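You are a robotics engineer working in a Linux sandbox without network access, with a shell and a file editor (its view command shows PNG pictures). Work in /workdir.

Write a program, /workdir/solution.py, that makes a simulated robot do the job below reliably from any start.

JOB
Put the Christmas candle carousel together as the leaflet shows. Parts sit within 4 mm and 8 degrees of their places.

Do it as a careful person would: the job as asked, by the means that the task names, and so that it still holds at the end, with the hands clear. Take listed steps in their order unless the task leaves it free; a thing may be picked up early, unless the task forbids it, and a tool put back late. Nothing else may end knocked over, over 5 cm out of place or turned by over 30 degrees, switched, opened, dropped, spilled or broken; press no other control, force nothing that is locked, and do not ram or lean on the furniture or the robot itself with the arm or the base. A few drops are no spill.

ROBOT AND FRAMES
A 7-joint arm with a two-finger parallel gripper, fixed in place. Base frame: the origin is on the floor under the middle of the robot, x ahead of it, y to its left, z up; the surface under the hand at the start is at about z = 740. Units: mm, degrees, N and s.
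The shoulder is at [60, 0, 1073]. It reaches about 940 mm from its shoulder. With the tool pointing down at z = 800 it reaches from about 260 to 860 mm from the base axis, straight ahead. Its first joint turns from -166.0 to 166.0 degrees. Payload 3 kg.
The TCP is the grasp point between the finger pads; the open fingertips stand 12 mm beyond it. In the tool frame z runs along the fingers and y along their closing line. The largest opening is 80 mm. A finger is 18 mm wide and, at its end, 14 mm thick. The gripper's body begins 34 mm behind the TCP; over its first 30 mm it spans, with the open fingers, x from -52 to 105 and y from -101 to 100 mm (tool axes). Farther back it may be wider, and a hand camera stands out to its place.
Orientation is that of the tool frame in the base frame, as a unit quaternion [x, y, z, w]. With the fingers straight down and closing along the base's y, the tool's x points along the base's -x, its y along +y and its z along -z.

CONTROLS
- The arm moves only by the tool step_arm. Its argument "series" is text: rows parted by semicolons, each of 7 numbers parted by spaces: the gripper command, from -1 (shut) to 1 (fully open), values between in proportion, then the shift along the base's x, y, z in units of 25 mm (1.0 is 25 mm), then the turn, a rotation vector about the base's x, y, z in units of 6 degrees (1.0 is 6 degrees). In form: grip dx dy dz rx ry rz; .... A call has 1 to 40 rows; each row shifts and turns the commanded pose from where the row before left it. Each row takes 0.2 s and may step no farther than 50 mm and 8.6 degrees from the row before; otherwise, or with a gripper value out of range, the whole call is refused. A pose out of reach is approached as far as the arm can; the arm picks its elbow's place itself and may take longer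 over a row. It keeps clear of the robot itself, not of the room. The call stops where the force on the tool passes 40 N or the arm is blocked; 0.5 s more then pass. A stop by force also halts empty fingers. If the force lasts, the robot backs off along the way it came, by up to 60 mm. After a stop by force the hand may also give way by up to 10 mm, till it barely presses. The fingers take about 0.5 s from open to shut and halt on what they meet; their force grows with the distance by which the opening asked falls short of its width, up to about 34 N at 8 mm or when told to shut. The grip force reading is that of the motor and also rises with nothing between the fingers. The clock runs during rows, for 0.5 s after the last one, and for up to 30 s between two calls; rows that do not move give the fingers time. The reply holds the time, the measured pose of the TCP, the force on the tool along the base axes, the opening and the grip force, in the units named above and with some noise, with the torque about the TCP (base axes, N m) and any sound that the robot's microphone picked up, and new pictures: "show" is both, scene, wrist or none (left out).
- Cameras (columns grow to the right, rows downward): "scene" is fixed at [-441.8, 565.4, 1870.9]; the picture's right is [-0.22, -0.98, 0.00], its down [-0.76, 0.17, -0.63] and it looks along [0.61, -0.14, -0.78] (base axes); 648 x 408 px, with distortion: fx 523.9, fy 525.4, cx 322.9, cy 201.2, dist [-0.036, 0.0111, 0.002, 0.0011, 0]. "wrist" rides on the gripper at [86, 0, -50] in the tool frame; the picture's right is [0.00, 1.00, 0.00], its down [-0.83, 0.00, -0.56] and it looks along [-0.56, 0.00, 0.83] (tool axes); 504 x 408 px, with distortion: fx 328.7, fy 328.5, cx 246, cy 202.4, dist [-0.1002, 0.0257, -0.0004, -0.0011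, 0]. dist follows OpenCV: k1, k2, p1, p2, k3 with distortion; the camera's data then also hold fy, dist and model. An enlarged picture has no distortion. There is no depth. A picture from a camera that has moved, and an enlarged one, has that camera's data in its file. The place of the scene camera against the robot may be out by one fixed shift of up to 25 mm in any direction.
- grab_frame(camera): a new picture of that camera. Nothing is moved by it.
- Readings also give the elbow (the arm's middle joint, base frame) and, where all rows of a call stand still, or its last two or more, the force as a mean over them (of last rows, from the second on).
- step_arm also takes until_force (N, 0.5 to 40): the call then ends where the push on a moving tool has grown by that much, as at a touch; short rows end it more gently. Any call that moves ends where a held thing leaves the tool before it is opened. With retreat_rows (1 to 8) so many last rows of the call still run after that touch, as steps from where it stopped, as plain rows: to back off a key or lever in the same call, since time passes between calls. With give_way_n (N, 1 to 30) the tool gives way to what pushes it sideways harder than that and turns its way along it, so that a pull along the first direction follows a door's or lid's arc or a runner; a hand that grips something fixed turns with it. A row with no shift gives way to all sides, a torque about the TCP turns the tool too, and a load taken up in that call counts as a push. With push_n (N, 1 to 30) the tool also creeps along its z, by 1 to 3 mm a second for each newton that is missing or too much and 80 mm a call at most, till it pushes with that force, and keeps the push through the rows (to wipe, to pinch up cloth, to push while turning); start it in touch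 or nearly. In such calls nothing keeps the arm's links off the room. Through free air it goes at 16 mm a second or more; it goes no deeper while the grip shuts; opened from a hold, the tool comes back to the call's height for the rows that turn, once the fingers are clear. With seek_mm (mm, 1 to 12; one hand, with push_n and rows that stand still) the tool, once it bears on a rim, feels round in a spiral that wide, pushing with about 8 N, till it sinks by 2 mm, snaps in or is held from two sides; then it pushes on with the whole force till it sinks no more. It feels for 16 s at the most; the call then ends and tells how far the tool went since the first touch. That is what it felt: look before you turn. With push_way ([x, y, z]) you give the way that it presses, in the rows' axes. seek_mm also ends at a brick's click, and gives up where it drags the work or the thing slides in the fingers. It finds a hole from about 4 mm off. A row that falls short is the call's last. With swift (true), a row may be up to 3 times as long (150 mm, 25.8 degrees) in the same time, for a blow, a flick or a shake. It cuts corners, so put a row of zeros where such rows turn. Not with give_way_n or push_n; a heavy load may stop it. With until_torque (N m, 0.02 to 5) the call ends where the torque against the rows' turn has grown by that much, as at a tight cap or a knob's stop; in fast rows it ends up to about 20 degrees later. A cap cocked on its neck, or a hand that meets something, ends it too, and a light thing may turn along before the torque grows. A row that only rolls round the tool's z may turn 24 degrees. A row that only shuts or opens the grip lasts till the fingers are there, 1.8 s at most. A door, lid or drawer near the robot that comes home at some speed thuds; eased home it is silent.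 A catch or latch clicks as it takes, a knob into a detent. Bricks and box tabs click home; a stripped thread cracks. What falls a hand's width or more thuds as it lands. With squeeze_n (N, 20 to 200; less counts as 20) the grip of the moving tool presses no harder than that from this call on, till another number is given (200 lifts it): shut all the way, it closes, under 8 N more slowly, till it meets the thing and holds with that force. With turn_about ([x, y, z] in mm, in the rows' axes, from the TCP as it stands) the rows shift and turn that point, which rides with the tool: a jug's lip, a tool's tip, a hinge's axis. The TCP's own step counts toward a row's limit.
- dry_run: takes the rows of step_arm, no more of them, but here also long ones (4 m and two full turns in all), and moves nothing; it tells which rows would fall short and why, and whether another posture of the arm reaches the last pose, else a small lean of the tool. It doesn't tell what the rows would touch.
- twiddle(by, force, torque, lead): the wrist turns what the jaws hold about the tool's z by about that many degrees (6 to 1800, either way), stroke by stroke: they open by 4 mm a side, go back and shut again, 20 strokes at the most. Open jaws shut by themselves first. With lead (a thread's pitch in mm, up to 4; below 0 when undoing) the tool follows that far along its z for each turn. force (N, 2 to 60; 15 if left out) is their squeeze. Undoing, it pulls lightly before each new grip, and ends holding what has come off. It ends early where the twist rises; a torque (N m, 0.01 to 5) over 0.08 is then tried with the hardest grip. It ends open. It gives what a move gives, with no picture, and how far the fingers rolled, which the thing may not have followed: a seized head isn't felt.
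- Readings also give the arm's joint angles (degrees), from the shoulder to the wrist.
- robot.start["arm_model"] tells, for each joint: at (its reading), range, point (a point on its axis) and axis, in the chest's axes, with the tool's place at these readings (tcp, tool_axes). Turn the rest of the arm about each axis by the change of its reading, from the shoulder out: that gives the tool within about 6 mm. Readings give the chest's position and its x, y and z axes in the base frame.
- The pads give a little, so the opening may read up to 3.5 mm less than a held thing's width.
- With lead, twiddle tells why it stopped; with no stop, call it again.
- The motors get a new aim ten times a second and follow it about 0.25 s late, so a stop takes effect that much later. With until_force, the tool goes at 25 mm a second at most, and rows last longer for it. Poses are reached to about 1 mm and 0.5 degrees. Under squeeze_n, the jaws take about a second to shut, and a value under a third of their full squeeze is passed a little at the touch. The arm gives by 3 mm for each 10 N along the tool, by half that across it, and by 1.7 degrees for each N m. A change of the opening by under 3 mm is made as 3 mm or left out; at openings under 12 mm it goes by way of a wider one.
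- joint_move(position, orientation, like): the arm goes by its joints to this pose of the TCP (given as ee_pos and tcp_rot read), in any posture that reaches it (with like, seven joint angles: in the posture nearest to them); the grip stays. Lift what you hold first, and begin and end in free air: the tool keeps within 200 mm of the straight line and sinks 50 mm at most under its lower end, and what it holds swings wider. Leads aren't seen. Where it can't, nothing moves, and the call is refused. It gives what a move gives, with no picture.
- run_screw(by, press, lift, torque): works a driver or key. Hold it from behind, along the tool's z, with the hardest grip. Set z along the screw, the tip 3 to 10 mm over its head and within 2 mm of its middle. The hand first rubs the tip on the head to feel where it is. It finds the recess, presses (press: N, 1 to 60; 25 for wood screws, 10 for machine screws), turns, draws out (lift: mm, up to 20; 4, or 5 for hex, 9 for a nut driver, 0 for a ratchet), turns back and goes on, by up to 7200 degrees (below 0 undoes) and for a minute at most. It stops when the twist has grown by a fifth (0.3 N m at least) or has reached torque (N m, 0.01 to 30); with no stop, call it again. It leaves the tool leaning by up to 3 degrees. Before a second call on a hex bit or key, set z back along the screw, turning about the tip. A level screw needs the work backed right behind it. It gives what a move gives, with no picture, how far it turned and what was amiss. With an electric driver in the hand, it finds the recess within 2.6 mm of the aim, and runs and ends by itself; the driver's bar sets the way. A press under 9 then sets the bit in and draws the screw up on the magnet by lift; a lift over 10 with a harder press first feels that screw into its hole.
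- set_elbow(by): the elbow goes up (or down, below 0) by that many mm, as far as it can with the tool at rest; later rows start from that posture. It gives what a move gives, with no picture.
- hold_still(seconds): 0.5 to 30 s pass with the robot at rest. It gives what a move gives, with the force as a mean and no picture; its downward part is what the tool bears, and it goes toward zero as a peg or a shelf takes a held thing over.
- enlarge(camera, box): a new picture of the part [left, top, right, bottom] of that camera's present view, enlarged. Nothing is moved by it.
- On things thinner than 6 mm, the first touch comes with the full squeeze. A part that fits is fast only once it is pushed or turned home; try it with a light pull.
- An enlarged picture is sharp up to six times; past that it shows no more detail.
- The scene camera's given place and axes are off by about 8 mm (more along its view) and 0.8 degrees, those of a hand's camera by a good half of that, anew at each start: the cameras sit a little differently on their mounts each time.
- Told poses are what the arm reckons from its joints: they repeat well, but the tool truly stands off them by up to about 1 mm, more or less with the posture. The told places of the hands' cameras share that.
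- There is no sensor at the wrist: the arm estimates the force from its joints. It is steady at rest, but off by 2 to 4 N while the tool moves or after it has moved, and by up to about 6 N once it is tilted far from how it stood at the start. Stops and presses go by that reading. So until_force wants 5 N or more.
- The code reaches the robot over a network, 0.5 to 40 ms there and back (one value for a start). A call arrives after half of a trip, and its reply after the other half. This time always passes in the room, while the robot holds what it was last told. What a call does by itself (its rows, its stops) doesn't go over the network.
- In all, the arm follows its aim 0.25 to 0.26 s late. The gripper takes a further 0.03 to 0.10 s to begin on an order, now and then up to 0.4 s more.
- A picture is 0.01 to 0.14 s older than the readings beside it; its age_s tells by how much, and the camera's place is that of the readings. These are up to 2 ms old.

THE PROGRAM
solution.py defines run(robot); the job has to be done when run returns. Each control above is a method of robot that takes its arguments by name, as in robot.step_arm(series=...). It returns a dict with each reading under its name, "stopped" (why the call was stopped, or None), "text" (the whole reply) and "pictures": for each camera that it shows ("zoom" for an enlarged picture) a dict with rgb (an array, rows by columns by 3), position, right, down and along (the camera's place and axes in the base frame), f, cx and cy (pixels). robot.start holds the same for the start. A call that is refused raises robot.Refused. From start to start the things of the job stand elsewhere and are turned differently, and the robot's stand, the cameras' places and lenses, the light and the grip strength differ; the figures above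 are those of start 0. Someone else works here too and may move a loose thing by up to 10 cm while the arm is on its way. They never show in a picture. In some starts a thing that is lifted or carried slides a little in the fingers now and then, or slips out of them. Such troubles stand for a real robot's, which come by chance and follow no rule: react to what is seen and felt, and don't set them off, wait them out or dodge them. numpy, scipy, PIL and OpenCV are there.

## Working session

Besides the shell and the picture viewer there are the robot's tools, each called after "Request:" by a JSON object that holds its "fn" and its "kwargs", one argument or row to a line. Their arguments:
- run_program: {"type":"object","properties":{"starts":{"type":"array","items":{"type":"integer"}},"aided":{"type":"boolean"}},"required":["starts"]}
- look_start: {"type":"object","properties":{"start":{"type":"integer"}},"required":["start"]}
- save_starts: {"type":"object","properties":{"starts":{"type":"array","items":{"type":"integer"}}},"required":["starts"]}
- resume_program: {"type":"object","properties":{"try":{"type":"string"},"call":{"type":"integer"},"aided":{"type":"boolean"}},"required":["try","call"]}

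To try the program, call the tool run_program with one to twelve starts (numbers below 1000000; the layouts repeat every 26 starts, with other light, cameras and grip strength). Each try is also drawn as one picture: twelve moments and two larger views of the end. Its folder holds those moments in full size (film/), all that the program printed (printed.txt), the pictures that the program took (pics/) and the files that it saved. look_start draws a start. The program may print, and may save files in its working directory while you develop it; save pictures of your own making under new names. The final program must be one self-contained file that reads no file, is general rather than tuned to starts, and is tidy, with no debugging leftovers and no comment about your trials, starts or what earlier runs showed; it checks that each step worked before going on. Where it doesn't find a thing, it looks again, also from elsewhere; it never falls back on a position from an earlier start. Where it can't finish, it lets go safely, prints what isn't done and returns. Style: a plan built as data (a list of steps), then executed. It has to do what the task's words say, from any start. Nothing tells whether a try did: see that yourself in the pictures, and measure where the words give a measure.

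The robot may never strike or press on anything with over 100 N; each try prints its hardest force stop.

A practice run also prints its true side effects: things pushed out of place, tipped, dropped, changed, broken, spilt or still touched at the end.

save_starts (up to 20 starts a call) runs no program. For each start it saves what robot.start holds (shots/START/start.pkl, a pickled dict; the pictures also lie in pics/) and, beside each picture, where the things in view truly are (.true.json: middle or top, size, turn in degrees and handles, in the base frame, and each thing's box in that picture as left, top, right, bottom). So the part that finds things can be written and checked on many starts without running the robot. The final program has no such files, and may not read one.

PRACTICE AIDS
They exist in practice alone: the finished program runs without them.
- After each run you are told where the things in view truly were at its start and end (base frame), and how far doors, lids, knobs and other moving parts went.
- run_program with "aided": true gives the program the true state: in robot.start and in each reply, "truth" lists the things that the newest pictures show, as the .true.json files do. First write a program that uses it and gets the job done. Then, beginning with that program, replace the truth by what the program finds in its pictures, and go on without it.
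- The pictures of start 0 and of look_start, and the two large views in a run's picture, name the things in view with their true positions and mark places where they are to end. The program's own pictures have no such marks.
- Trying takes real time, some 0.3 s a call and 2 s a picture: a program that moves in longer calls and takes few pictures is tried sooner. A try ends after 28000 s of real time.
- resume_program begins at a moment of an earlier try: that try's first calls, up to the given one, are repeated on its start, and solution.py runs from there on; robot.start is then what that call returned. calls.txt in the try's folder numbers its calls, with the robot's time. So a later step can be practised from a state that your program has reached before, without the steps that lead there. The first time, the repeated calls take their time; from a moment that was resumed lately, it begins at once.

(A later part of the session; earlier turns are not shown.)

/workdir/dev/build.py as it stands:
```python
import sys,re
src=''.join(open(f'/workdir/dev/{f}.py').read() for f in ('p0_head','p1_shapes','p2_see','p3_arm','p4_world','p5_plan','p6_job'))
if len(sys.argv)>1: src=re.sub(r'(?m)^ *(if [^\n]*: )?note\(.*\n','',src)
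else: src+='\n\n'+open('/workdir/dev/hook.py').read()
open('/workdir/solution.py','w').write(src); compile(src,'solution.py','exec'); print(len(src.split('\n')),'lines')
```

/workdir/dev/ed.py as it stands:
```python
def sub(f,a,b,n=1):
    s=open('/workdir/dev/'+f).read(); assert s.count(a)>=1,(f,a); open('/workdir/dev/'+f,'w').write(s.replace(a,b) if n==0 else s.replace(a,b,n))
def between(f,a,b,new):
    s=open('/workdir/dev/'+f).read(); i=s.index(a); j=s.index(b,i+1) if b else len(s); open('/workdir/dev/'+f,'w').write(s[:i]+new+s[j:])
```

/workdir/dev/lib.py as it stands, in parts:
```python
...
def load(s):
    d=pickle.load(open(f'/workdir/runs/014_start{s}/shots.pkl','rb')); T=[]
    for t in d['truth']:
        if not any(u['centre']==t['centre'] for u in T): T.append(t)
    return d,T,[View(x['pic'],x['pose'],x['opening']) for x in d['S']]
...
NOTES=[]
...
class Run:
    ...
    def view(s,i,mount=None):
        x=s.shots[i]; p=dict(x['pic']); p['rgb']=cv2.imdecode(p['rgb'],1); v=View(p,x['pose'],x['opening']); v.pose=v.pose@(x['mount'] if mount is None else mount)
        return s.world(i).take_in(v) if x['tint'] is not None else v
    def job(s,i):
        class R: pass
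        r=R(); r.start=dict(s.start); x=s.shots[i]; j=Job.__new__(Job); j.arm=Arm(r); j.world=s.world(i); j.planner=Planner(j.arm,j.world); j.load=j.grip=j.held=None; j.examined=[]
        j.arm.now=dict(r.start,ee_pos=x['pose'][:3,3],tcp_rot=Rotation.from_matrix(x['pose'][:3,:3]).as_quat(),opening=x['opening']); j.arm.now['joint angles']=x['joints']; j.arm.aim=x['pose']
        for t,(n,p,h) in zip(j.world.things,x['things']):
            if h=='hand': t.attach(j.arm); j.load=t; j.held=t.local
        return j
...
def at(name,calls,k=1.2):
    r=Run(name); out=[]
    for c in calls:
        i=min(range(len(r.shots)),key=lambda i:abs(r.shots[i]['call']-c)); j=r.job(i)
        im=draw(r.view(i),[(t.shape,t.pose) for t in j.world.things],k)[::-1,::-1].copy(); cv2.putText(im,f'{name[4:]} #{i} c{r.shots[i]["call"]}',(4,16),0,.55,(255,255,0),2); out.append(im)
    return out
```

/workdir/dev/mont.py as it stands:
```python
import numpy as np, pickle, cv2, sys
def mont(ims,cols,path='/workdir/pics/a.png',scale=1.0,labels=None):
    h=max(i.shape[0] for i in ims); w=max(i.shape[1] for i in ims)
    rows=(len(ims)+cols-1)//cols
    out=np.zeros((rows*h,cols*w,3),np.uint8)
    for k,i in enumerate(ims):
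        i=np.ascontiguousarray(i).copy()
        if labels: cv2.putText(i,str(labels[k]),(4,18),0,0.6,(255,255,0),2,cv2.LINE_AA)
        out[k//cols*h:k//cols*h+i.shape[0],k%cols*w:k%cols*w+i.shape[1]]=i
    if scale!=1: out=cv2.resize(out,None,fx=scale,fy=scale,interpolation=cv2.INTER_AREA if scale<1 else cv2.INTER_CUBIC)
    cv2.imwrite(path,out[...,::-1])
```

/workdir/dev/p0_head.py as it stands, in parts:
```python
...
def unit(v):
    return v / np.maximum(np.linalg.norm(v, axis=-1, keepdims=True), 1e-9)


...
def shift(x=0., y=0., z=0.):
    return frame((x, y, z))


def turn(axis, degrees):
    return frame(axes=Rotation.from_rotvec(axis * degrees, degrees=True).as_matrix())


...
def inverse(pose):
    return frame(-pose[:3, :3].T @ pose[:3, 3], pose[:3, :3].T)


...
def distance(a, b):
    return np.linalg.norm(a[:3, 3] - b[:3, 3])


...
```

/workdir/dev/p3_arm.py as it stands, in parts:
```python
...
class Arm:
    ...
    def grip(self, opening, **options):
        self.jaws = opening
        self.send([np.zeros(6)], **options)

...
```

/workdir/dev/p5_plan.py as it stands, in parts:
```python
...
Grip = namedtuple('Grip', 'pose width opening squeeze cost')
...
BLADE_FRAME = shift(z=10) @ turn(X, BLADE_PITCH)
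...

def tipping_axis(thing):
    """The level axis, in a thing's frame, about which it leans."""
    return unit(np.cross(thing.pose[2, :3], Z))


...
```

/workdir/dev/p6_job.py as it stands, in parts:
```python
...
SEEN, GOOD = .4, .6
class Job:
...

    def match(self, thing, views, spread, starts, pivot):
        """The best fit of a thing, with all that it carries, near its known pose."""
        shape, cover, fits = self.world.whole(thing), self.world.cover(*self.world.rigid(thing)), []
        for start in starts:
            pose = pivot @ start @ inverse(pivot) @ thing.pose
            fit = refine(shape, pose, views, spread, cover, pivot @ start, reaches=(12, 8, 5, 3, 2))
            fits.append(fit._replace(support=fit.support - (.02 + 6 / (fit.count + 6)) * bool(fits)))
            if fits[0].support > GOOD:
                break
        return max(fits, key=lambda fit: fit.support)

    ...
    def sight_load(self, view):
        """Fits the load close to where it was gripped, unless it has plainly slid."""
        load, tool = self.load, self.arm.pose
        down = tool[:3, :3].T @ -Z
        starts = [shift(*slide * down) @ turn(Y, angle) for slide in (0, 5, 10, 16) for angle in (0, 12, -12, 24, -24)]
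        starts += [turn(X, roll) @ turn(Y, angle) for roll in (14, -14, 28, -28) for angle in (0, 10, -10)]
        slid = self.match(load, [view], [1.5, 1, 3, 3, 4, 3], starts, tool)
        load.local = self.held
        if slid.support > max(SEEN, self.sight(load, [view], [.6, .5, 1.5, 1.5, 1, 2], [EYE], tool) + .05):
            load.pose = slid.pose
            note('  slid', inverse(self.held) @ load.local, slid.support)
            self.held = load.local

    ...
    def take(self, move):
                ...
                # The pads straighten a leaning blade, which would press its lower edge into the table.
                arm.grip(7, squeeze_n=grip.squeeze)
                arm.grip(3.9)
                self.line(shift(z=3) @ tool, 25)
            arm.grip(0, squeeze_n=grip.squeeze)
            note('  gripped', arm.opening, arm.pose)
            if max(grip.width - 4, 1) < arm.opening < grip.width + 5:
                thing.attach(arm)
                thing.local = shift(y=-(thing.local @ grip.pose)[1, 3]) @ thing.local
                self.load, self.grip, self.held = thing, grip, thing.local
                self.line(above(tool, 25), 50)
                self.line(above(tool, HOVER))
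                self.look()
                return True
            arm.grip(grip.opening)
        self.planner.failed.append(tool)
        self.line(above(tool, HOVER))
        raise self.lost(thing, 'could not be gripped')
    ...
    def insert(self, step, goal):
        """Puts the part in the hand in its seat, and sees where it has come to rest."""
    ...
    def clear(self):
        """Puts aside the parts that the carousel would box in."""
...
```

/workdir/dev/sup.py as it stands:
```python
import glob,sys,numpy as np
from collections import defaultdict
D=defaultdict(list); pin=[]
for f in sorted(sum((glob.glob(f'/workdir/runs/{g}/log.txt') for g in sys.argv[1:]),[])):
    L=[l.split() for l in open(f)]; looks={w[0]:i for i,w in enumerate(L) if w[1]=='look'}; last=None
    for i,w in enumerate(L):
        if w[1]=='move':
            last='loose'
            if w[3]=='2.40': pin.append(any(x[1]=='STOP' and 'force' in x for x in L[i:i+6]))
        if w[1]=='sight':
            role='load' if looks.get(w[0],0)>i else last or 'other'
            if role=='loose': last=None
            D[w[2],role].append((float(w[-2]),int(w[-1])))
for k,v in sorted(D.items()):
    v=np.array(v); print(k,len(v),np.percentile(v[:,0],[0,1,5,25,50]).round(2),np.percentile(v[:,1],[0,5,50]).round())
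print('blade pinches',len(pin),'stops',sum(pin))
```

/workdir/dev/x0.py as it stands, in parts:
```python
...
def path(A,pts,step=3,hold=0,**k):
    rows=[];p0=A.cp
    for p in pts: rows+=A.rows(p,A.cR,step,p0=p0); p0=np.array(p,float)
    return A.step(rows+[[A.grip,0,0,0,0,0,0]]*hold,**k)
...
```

```bash
cd /workdir/dev; ./lg 027_start107 222 330 110 | grep -v "seat \|stop in"; echo ====; ./lg 027_start109 80 135 110; grep " find vane" ../runs/027_start109/log.txt | tail -2;  echo ====; ./lg 027_start100 690 740 110
```

```text
 222   sight candle (368.6 391.6 812.4|55.3 0.9 0.4) 0.83 82
#42  222   sight base (427.4 442.6 739.2|130.5 0.0 0.0) 0.69 876
 225   sight candle (368.0 392.5 788.0|55.2 -0.0 0.1) 0.83 78
#43  225   sight base (427.3 442.5 739.2|130.5 0.0 0.0) 0.67 915
 227   inserted 0.17 [0 0] [ 4.2 -1.2  0.2] (368.3 392.0 812.1|-124.6 0.8 -180.0)
#44  232   sight base (427.6 442.7 739.2|130.6 0.0 0.0) 0.67 870
 232   sight candle (368.0 391.9 763.7|55.6 1.5 -0.0) 0.88 90
 232 move candle 14 0.57 (190.3 569.6 746.0|131.8 0.0 0.0) tool (190.3 569.6 794.0|161.8 0.0 180.0)
#45  238   sight candle (191.2 568.3 746.0|131.8 0.0 0.0) 0.84 94
 241   gripped 13.90 (190.8 568.7 794.6|161.7 0.0 -179.9)
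 245   sight candle (191.0 568.5 814.8|-18.2 0.2 0.6) 0.73 65
#46  250   sight candle (487.1 494.0 812.4|71.0 -0.4 -0.4) 0.68 66
#47  250   sight base (427.7 442.9 739.2|130.6 0.0 0.0) 0.74 562
 253   sight candle (486.9 493.8 788.4|70.4 -0.2 -0.0) 0.72 65
#48  253   sight base (427.9 442.8 739.2|130.7 0.0 0.0) 0.83 473
 255   inserted 25.26 [0 0] [ 3.6 -1.3 -0.3] (487.1 493.5 837.6|-109.9 0.4 -179.8)
 258   sight candle (487.0 494.3 788.5|70.6 0.2 0.2) 0.71 66
#49  258   sight base (427.7 442.8 739.2|130.7 0.0 0.0) 0.81 475
 260   inserted 25.30 [1.4 0. ] [ 2.4 -0.1 -0.4] (488.4 496.0 837.5|-109.5 0.3 -179.8)
 263   sight candle (488.1 496.1 788.1|70.6 0.4 0.4) 0.73 67
#50  263   sight base (427.9 442.7 739.2|130.6 0.0 0.0) 0.82 474
 265   inserted 24.87 [-1.4  0. ] [3.3 0.9 0.2] (488.5 496.5 837.4|-109.5 0.7 -179.5)
 268   sight candle (488.6 497.5 788.4|70.5 -0.9 0.0) 0.66 66
 268   slid (-2.1 0.9 -2.4|0.4 2.7 1.0) 0.72
#51  268   sight base (427.8 442.9 739.2|130.7 0.0 0.0) 0.84 461
 269   inserted 22.96 [2.8 0. ] [ 0.6 -2.  10.4] (489.6 497.9 837.2|-109.4 3.4 -178.9)
 272   sight candle (487.9 495.4 786.3|70.5 -0.2 -0.0) 0.71 69
#52  272   sight base (428.1 442.7 739.2|130.7 0.0 0.0) 0.84 439
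 273   inserted 22.77 [-2.8  0. ] [ 1.4  0.  19.5] (487.2 492.6 837.2|-110.0 3.3 -178.8)
 274 unload (272.0 688.0 740.3|90.0 0.0 0.0)
 279   sight candle (272.0 688.6 784.9|90.6 -0.6 -0.5) 0.69 70
 279   slid (2.0 -0.3 -3.8|0.9 -1.3 -0.5) 0.74
 285 TROUBLE the candle does not go in
#54 #55 #56  295 follow (427.8 443.2 739.2|130.5 0.0 0.0) 0.76 2249
 295 move candle 14 0.08 (272.0 688.0 740.0|90.0 0.0 0.0) tool (272.0 688.0 788.0|-105.0 0.0 -180.0)
#57  299   sight candle (272.5 687.1 740.0|90.0 0.0 0.0) 0.79 126
 302   gripped 13.90 (272.5 687.5 789.3|-105.0 -0.1 -179.8)
 306   sight candle (272.1 687.3 807.6|75.3 -0.3 -0.2) 0.91 88
#58  311   sight candle (487.3 494.6 812.7|70.6 0.1 -0.2) 0.86 83
#59  311   sight base (427.9 443.0 739.2|130.6 0.0 0.0) 0.79 580
 314   sight candle (487.2 493.7 787.5|70.5 0.2 -0.2) 0.84 81
#60  314   sight base (427.7 442.8 739.2|130.7 0.0 0.0) 0.82 473
 316   inserted -0.14 [0 0] [ 1.8 -0.9  1.3] (487.3 493.9 813.7|-109.7 -0.5 -179.7)
#61  321   sight base (427.6 443.2 739.2|130.5 0.0 0.0) 0.75 556
 321   sight candle (486.9 493.5 763.2|70.5 1.1 0.0) 0.86 91
 321 move post 19 0.10 (116.5 652.2 758.5|131.8 0.0 0.0) tool (116.5 652.2 844.5|-93.2 0.0 180.0)
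#62  325   sight post (116.2 651.3 758.5|131.8 0.0 0.0) 0.73 313
 328   gripped 18.10 (116.1 651.3 845.0|-93.4 -0.1 179.8)
====
  82   gripped 1.80 (914.3 -65.2 769.3|-171.5 24.0 173.7)
  86   sight vane (871.7 -81.4 811.3|6.0 -6.1 -79.9) 0.09 203
#18   91   sight vane (690.3 31.3 792.0|149.6 -9.0 -90.0) 0.12 205
#19   91 TROUBLE something has been moved
  95   sight vane (640.0 287.3 1029.4|-76.1 23.7 -88.1) 0.17 197
#20   98   sight vane (636.3 132.0 1061.7|5.9 41.4 -90.5) 0.11 205
#21  101   sight vane (773.1 23.5 1029.6|117.7 23.2 -88.4) 0.13 205
#22  101 follow (544.4 362.4 740.1|136.1 0.0 0.0) 0.70 851
 101 unload (689.9 32.0 746.1|150.0 -9.4 -90.0)
 105   sight vane (689.7 31.7 791.9|149.5 -9.1 -89.9) 0.12 205
#23  110 move vane 32 4.18 (518.2 179.1 745.6|-177.7 -9.6 -89.6) tool (517.2 177.1 754.8|-177.6 0.0 -179.6)
#24  116   sight vane (518.6 179.0 745.6|-177.7 -9.3 -89.6) 0.80 309
 116 TROUBLE something has been moved
#25 #26 #27  126 follow (544.5 362.3 740.1|136.5 0.0 0.0) 0.70 789
 126 forget vane (689.9 32.0 745.8|150.0 -9.4 -90.0)
 126 move vane 32 4.13 (518.3 179.1 745.7|-177.6 -9.3 -89.5) tool (517.4 177.1 754.9|-177.5 0.0 -179.5)
#28  130   sight vane (518.3 178.9 745.6|-177.7 -9.3 -89.6) 0.77 303
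 133   gripped 31.20 (517.5 177.9 755.1|-177.4 0.1 -179.3)
  46 find vane (761.1 -22.5 745.7|-149.3 -9.3 -89.8) 0.60 1.05 4
 126 find vane (690.1 43.6 745.4|148.3 -6.8 -79.9) 0.73 1.20 3
====
 692 move vane 9.40 3.62 (742.3 146.6 754.4|128.1 0.0 -28.0) tool (732.2 141.3 775.6|-51.9 0.0 -152.0)
#123  697   sight vane (744.7 147.9 754.6|131.4 -0.2 -28.1) 0.80 235
 700   gripped 9.40 (735.1 142.5 775.4|-48.5 -0.2 -152.0)
 704   sight vane (722.0 125.8 816.7|131.3 -0.3 -28.0) 0.36 77
 704   slid (-8.6 -0.3 2.2|-0.3 22.3 2.2) 0.45
#124  704 unload (609.5 214.3 755.1|48.1 0.0 -28.0)
 712   sight vane (610.6 213.9 799.9|48.8 0.3 -27.7) 0.54 100
#125  714   stop in row 3:  [-0.6  1.6 -0.5] [601.4 223.7 785.9]
 718 move vane 9.40 4.98 (609.5 214.3 754.4|48.1 0.0 -28.0) tool (601.9 223.8 777.0|-126.2 10.6 -151.5)
#126  722   sight vane (616.4 218.9 754.5|48.3 3.0 -25.2) 0.39 191
 722 TROUBLE the vane is not where it was
#127 #128 #129  733 follow (411.0 503.6 739.8|140.0 0.0 0.0) 0.81 663
 733 move vane 9.40 3.78 (611.6 223.2 767.1|44.4 11.7 -28.1) tool (608.1 235.7 787.4|-135.6 -11.7 -151.9)
#130  737   sight vane (612.0 222.7 767.2|44.4 12.0 -28.4) 0.75 202
 740   gripped 9.00 (609.0 235.0 787.5|-135.7 -11.9 -151.8)
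```

```bash
cd /workdir/dev; cat > t.py <<'E'
from lib import *
ims=at('027_start107',[236,250,272])+at('027_start109',[91,116,591])+at('027_start100',[403,553,722])
mont(ims,3)
E
python3 t.py
```

```text
(no output)
```

View /workdir/pics/a.png

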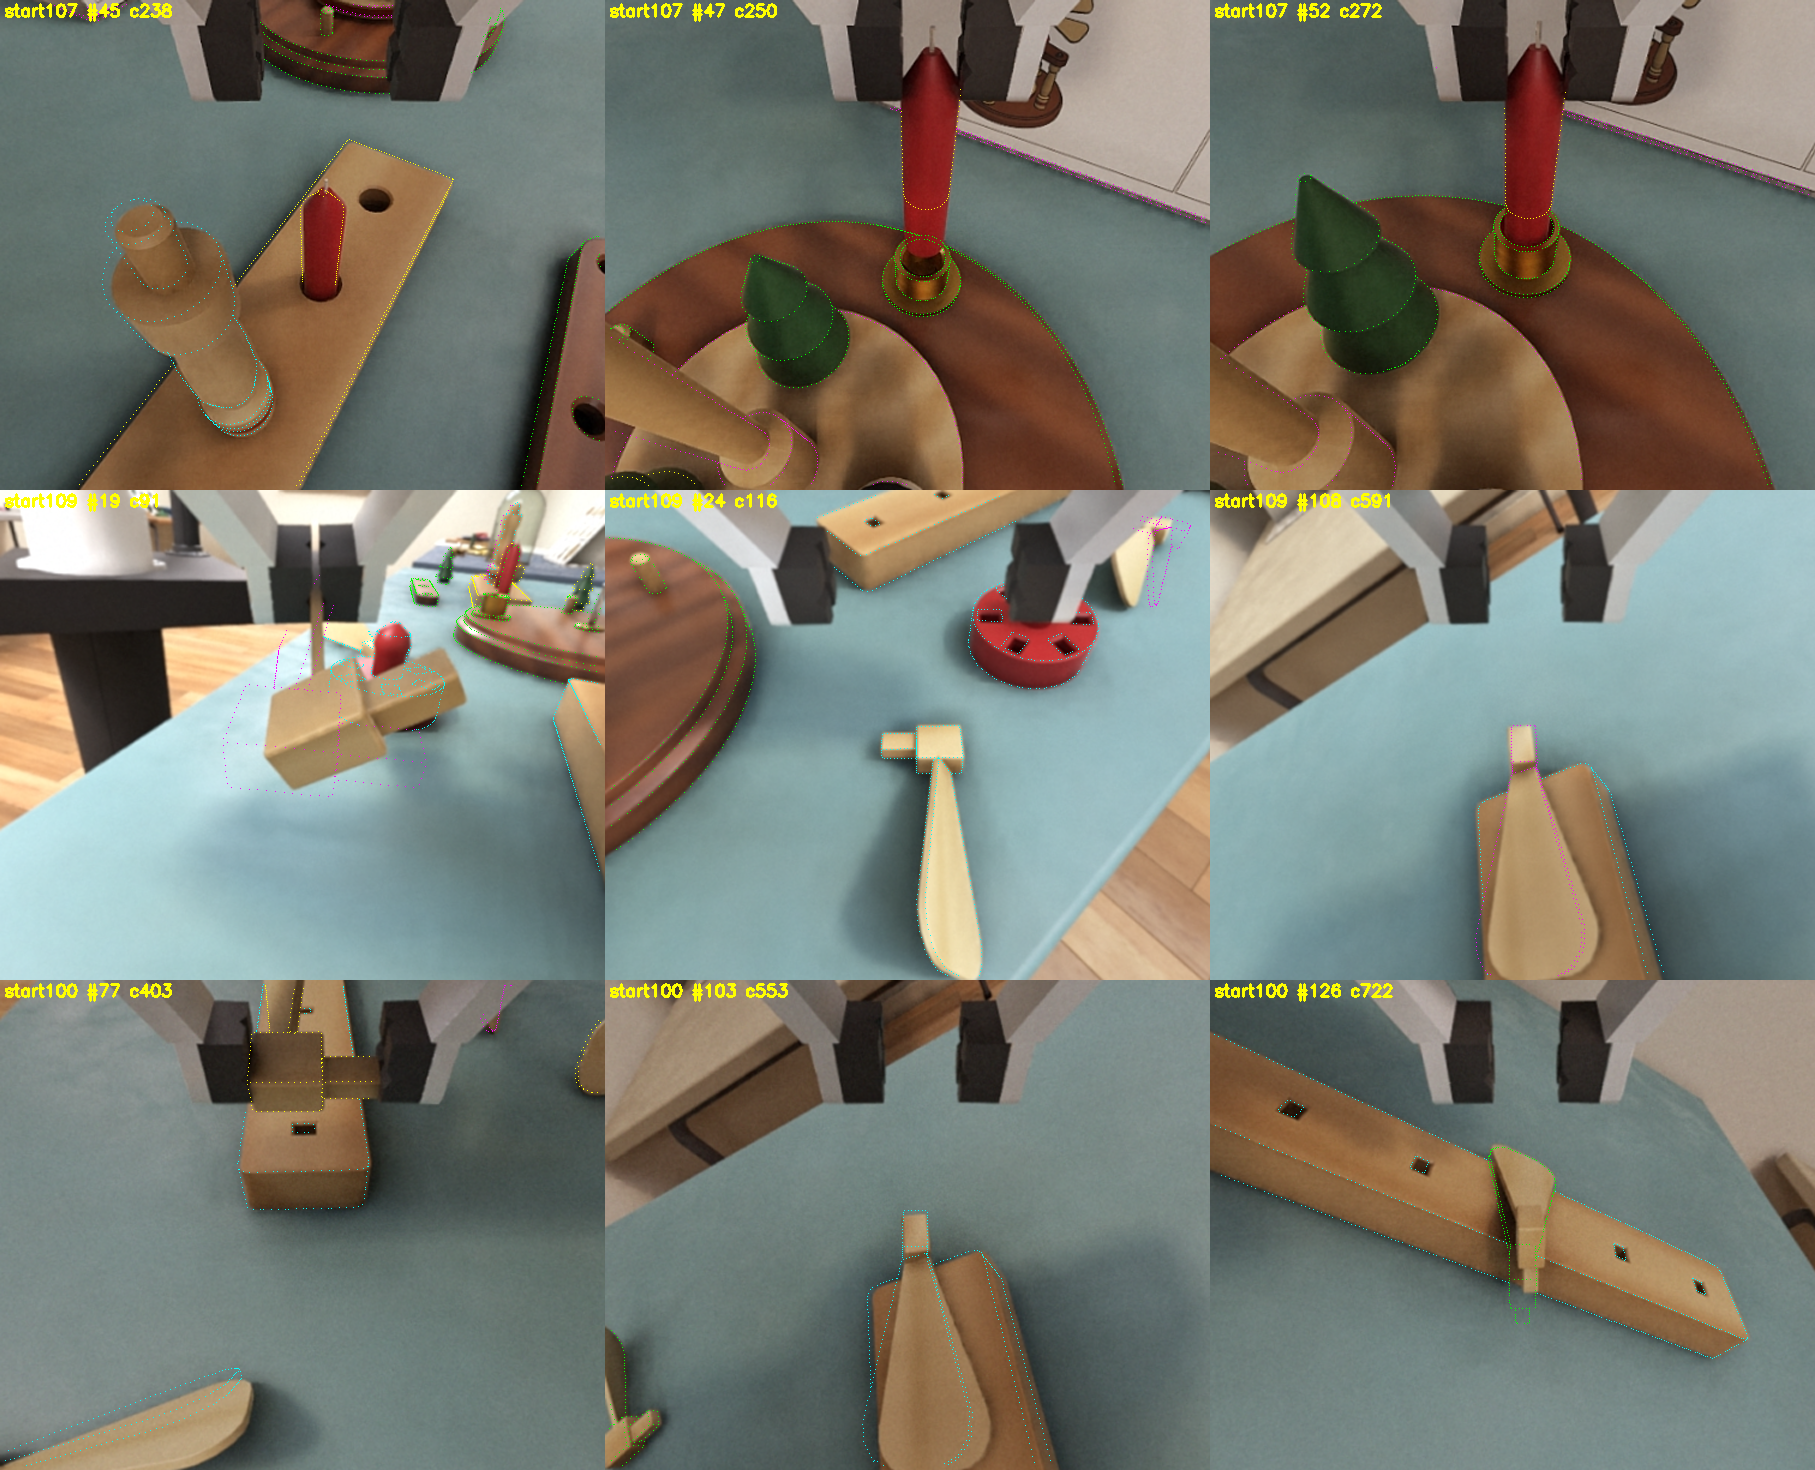

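```bash
cd /workdir/dev; cat > /tmp/e.py <<'E'
import sys; sys.path.insert(0,'/workdir/dev')
from ed import *
f='p6_job.py'
sub(f,'''    def match(self, thing, views, spread, starts, pivot):
        """The best fit of a thing, with all that it carries, near its known pose."""''','''    def match(self, thing, views, spread, starts, pivot, least=1):
        """The best fit of a thing, with all that it carries, near its known pose; tries at `least` so many starts."""''')
sub(f,"            if fits[0].support > GOOD:\n","            if fits[0].support > GOOD and len(fits) >= least:\n")
sub(f,'''        starts = [shift(*slide * down) @ turn(Y, angle) for slide in (0, 5, 10, 16) for angle in (0, 12, -12, 24, -24)]
''','''        slides = [shift(*slide * down) for slide in range(0, 31, 5)]
        starts = slides + [slide @ turn(Y, angle) for slide in slides[:4] for angle in (12, -12, 24, -24)]
''')
sub(f,"[1.5, 1, 3, 3, 4, 3], starts, tool)","[1.5, 1, 3, 3, 4, 3], starts, tool, len(slides))")
sub(f,'''                thing.local = shift(y=-(thing.local @ grip.pose)[1, 3]) @ thing.local
''','''                thing.local = as_held(thing.local, grip)
''')
sub('p5_plan.py','''def tipping_axis(thing):''','''def as_held(pose, grip):
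    """A part's pose in the tool's frame once the pads have centred it, and straightened a blade."""
    pose = shift(y=-(pose @ grip.pose)[1, 3]) @ pose
    if grip.width > 3:
        return pose
    normal = (pose @ BLADE_FRAME)[:3, 2]
    way = np.cross(normal, Y) * np.sign(normal[1])
    pose = shift(z=6) @ turn(unit(way), np.degrees(np.arcsin(np.linalg.norm(way)))) @ shift(z=-6) @ pose
    return shift(y=-(pose @ BLADE_FRAME)[1, 3]) @ pose


def tipping_axis(thing):''')
E
python3 /tmp/e.py; cat > t.py <<'E'
from lib import *
import glob
r=Run('027_start107')
for i in (46,47,48):
    j=r.job(i); NOTES.clear(); t=time.time(); j.sight_load(r.view(i)); print(i,round(time.time()-t,1),NOTES)
r=Run('027_start109')
for i in (18,19):
    j=r.job(i); NOTES.clear(); j.load.local=j.held=as_held(j.load.local,Grip(inverse(j.load.local),2.4,0,0,0)); j.sight_load(r.view(i)); print(i,NOTES)
n=0
for name in ('027_start102','027_start107','027_start109','027_start103','027_start111'):
    r=Run(name)
    for i,s in enumerate(r.shots):
        if any(h=='hand' for _,_,h in s['things']):
            j=r.job(i); NOTES.clear(); j.sight_load(r.view(i)); n+=1
            if any('slid' in l for l in NOTES) and distance(j.held,r.job(i).held)>2.5: print(name,i,NOTES)
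print(n)
E
python3 t.py
```

```text
46 0.1 ['  sight candle (190.9 568.5 814.6|-18.1 0.3 0.6) 0.73 65', '  slid (-1.2 0.2 -22.8|0.6 1.8 0.3) 0.83']
47 0.1 ['  sight candle (487.2 494.1 811.8|71.2 -0.5 -0.5) 0.69 68', '  slid (-1.2 -0.0 -24.3|0.7 2.3 -0.0) 0.80']
48 0.1 ['  sight candle (486.9 493.9 787.9|70.6 -0.2 -0.1) 0.73 67']
18 ['  sight vane (873.1 -87.9 817.0|10.3 -7.6 -112.3) 0.42 211', '  slid (1.8 -2.2 -1.3|0.6 -0.0 0.1) 0.69']
19 ['  sight vane (693.3 36.1 798.0|154.8 -10.3 -122.9) 0.49 231']
027_start107 46 ['  sight candle (190.9 568.5 814.6|-18.1 0.3 0.6) 0.73 65', '  slid (-1.2 0.2 -22.8|0.6 1.8 0.3) 0.83']
027_start107 47 ['  sight candle (487.2 494.1 811.8|71.2 -0.5 -0.5) 0.69 68', '  slid (-1.2 -0.0 -24.3|0.7 2.3 -0.0) 0.80']
027_start107 53 ['  sight candle (272.2 689.8 781.1|91.1 -1.5 -0.7) 0.76 74', '  slid (0.2 -0.0 -17.7|0.8 0.2 0.0) 0.81']
027_start103 129 ['  sight candle (262.4 521.9 811.6|73.5 0.2 0.4) 0.68 91', '  slid (0.2 -0.0 -13.6|-0.2 0.7 -0.0) 0.79']
027_start103 130 ['  sight candle (570.5 399.7 811.8|3.8 -0.0 -0.1) 0.71 90', '  slid (2.1 0.0 -18.1|-0.0 -1.9 0.0) 0.80']
027_start103 132 ['  sight candle (569.5 397.5 781.5|2.7 0.1 0.3) 0.67 92', '  slid (1.1 0.0 -7.2|0.0 -0.3 -0.0) 0.76']
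340
```

```bash
cd /workdir/dev; python3 build.py
```

```text
1910 lines
```

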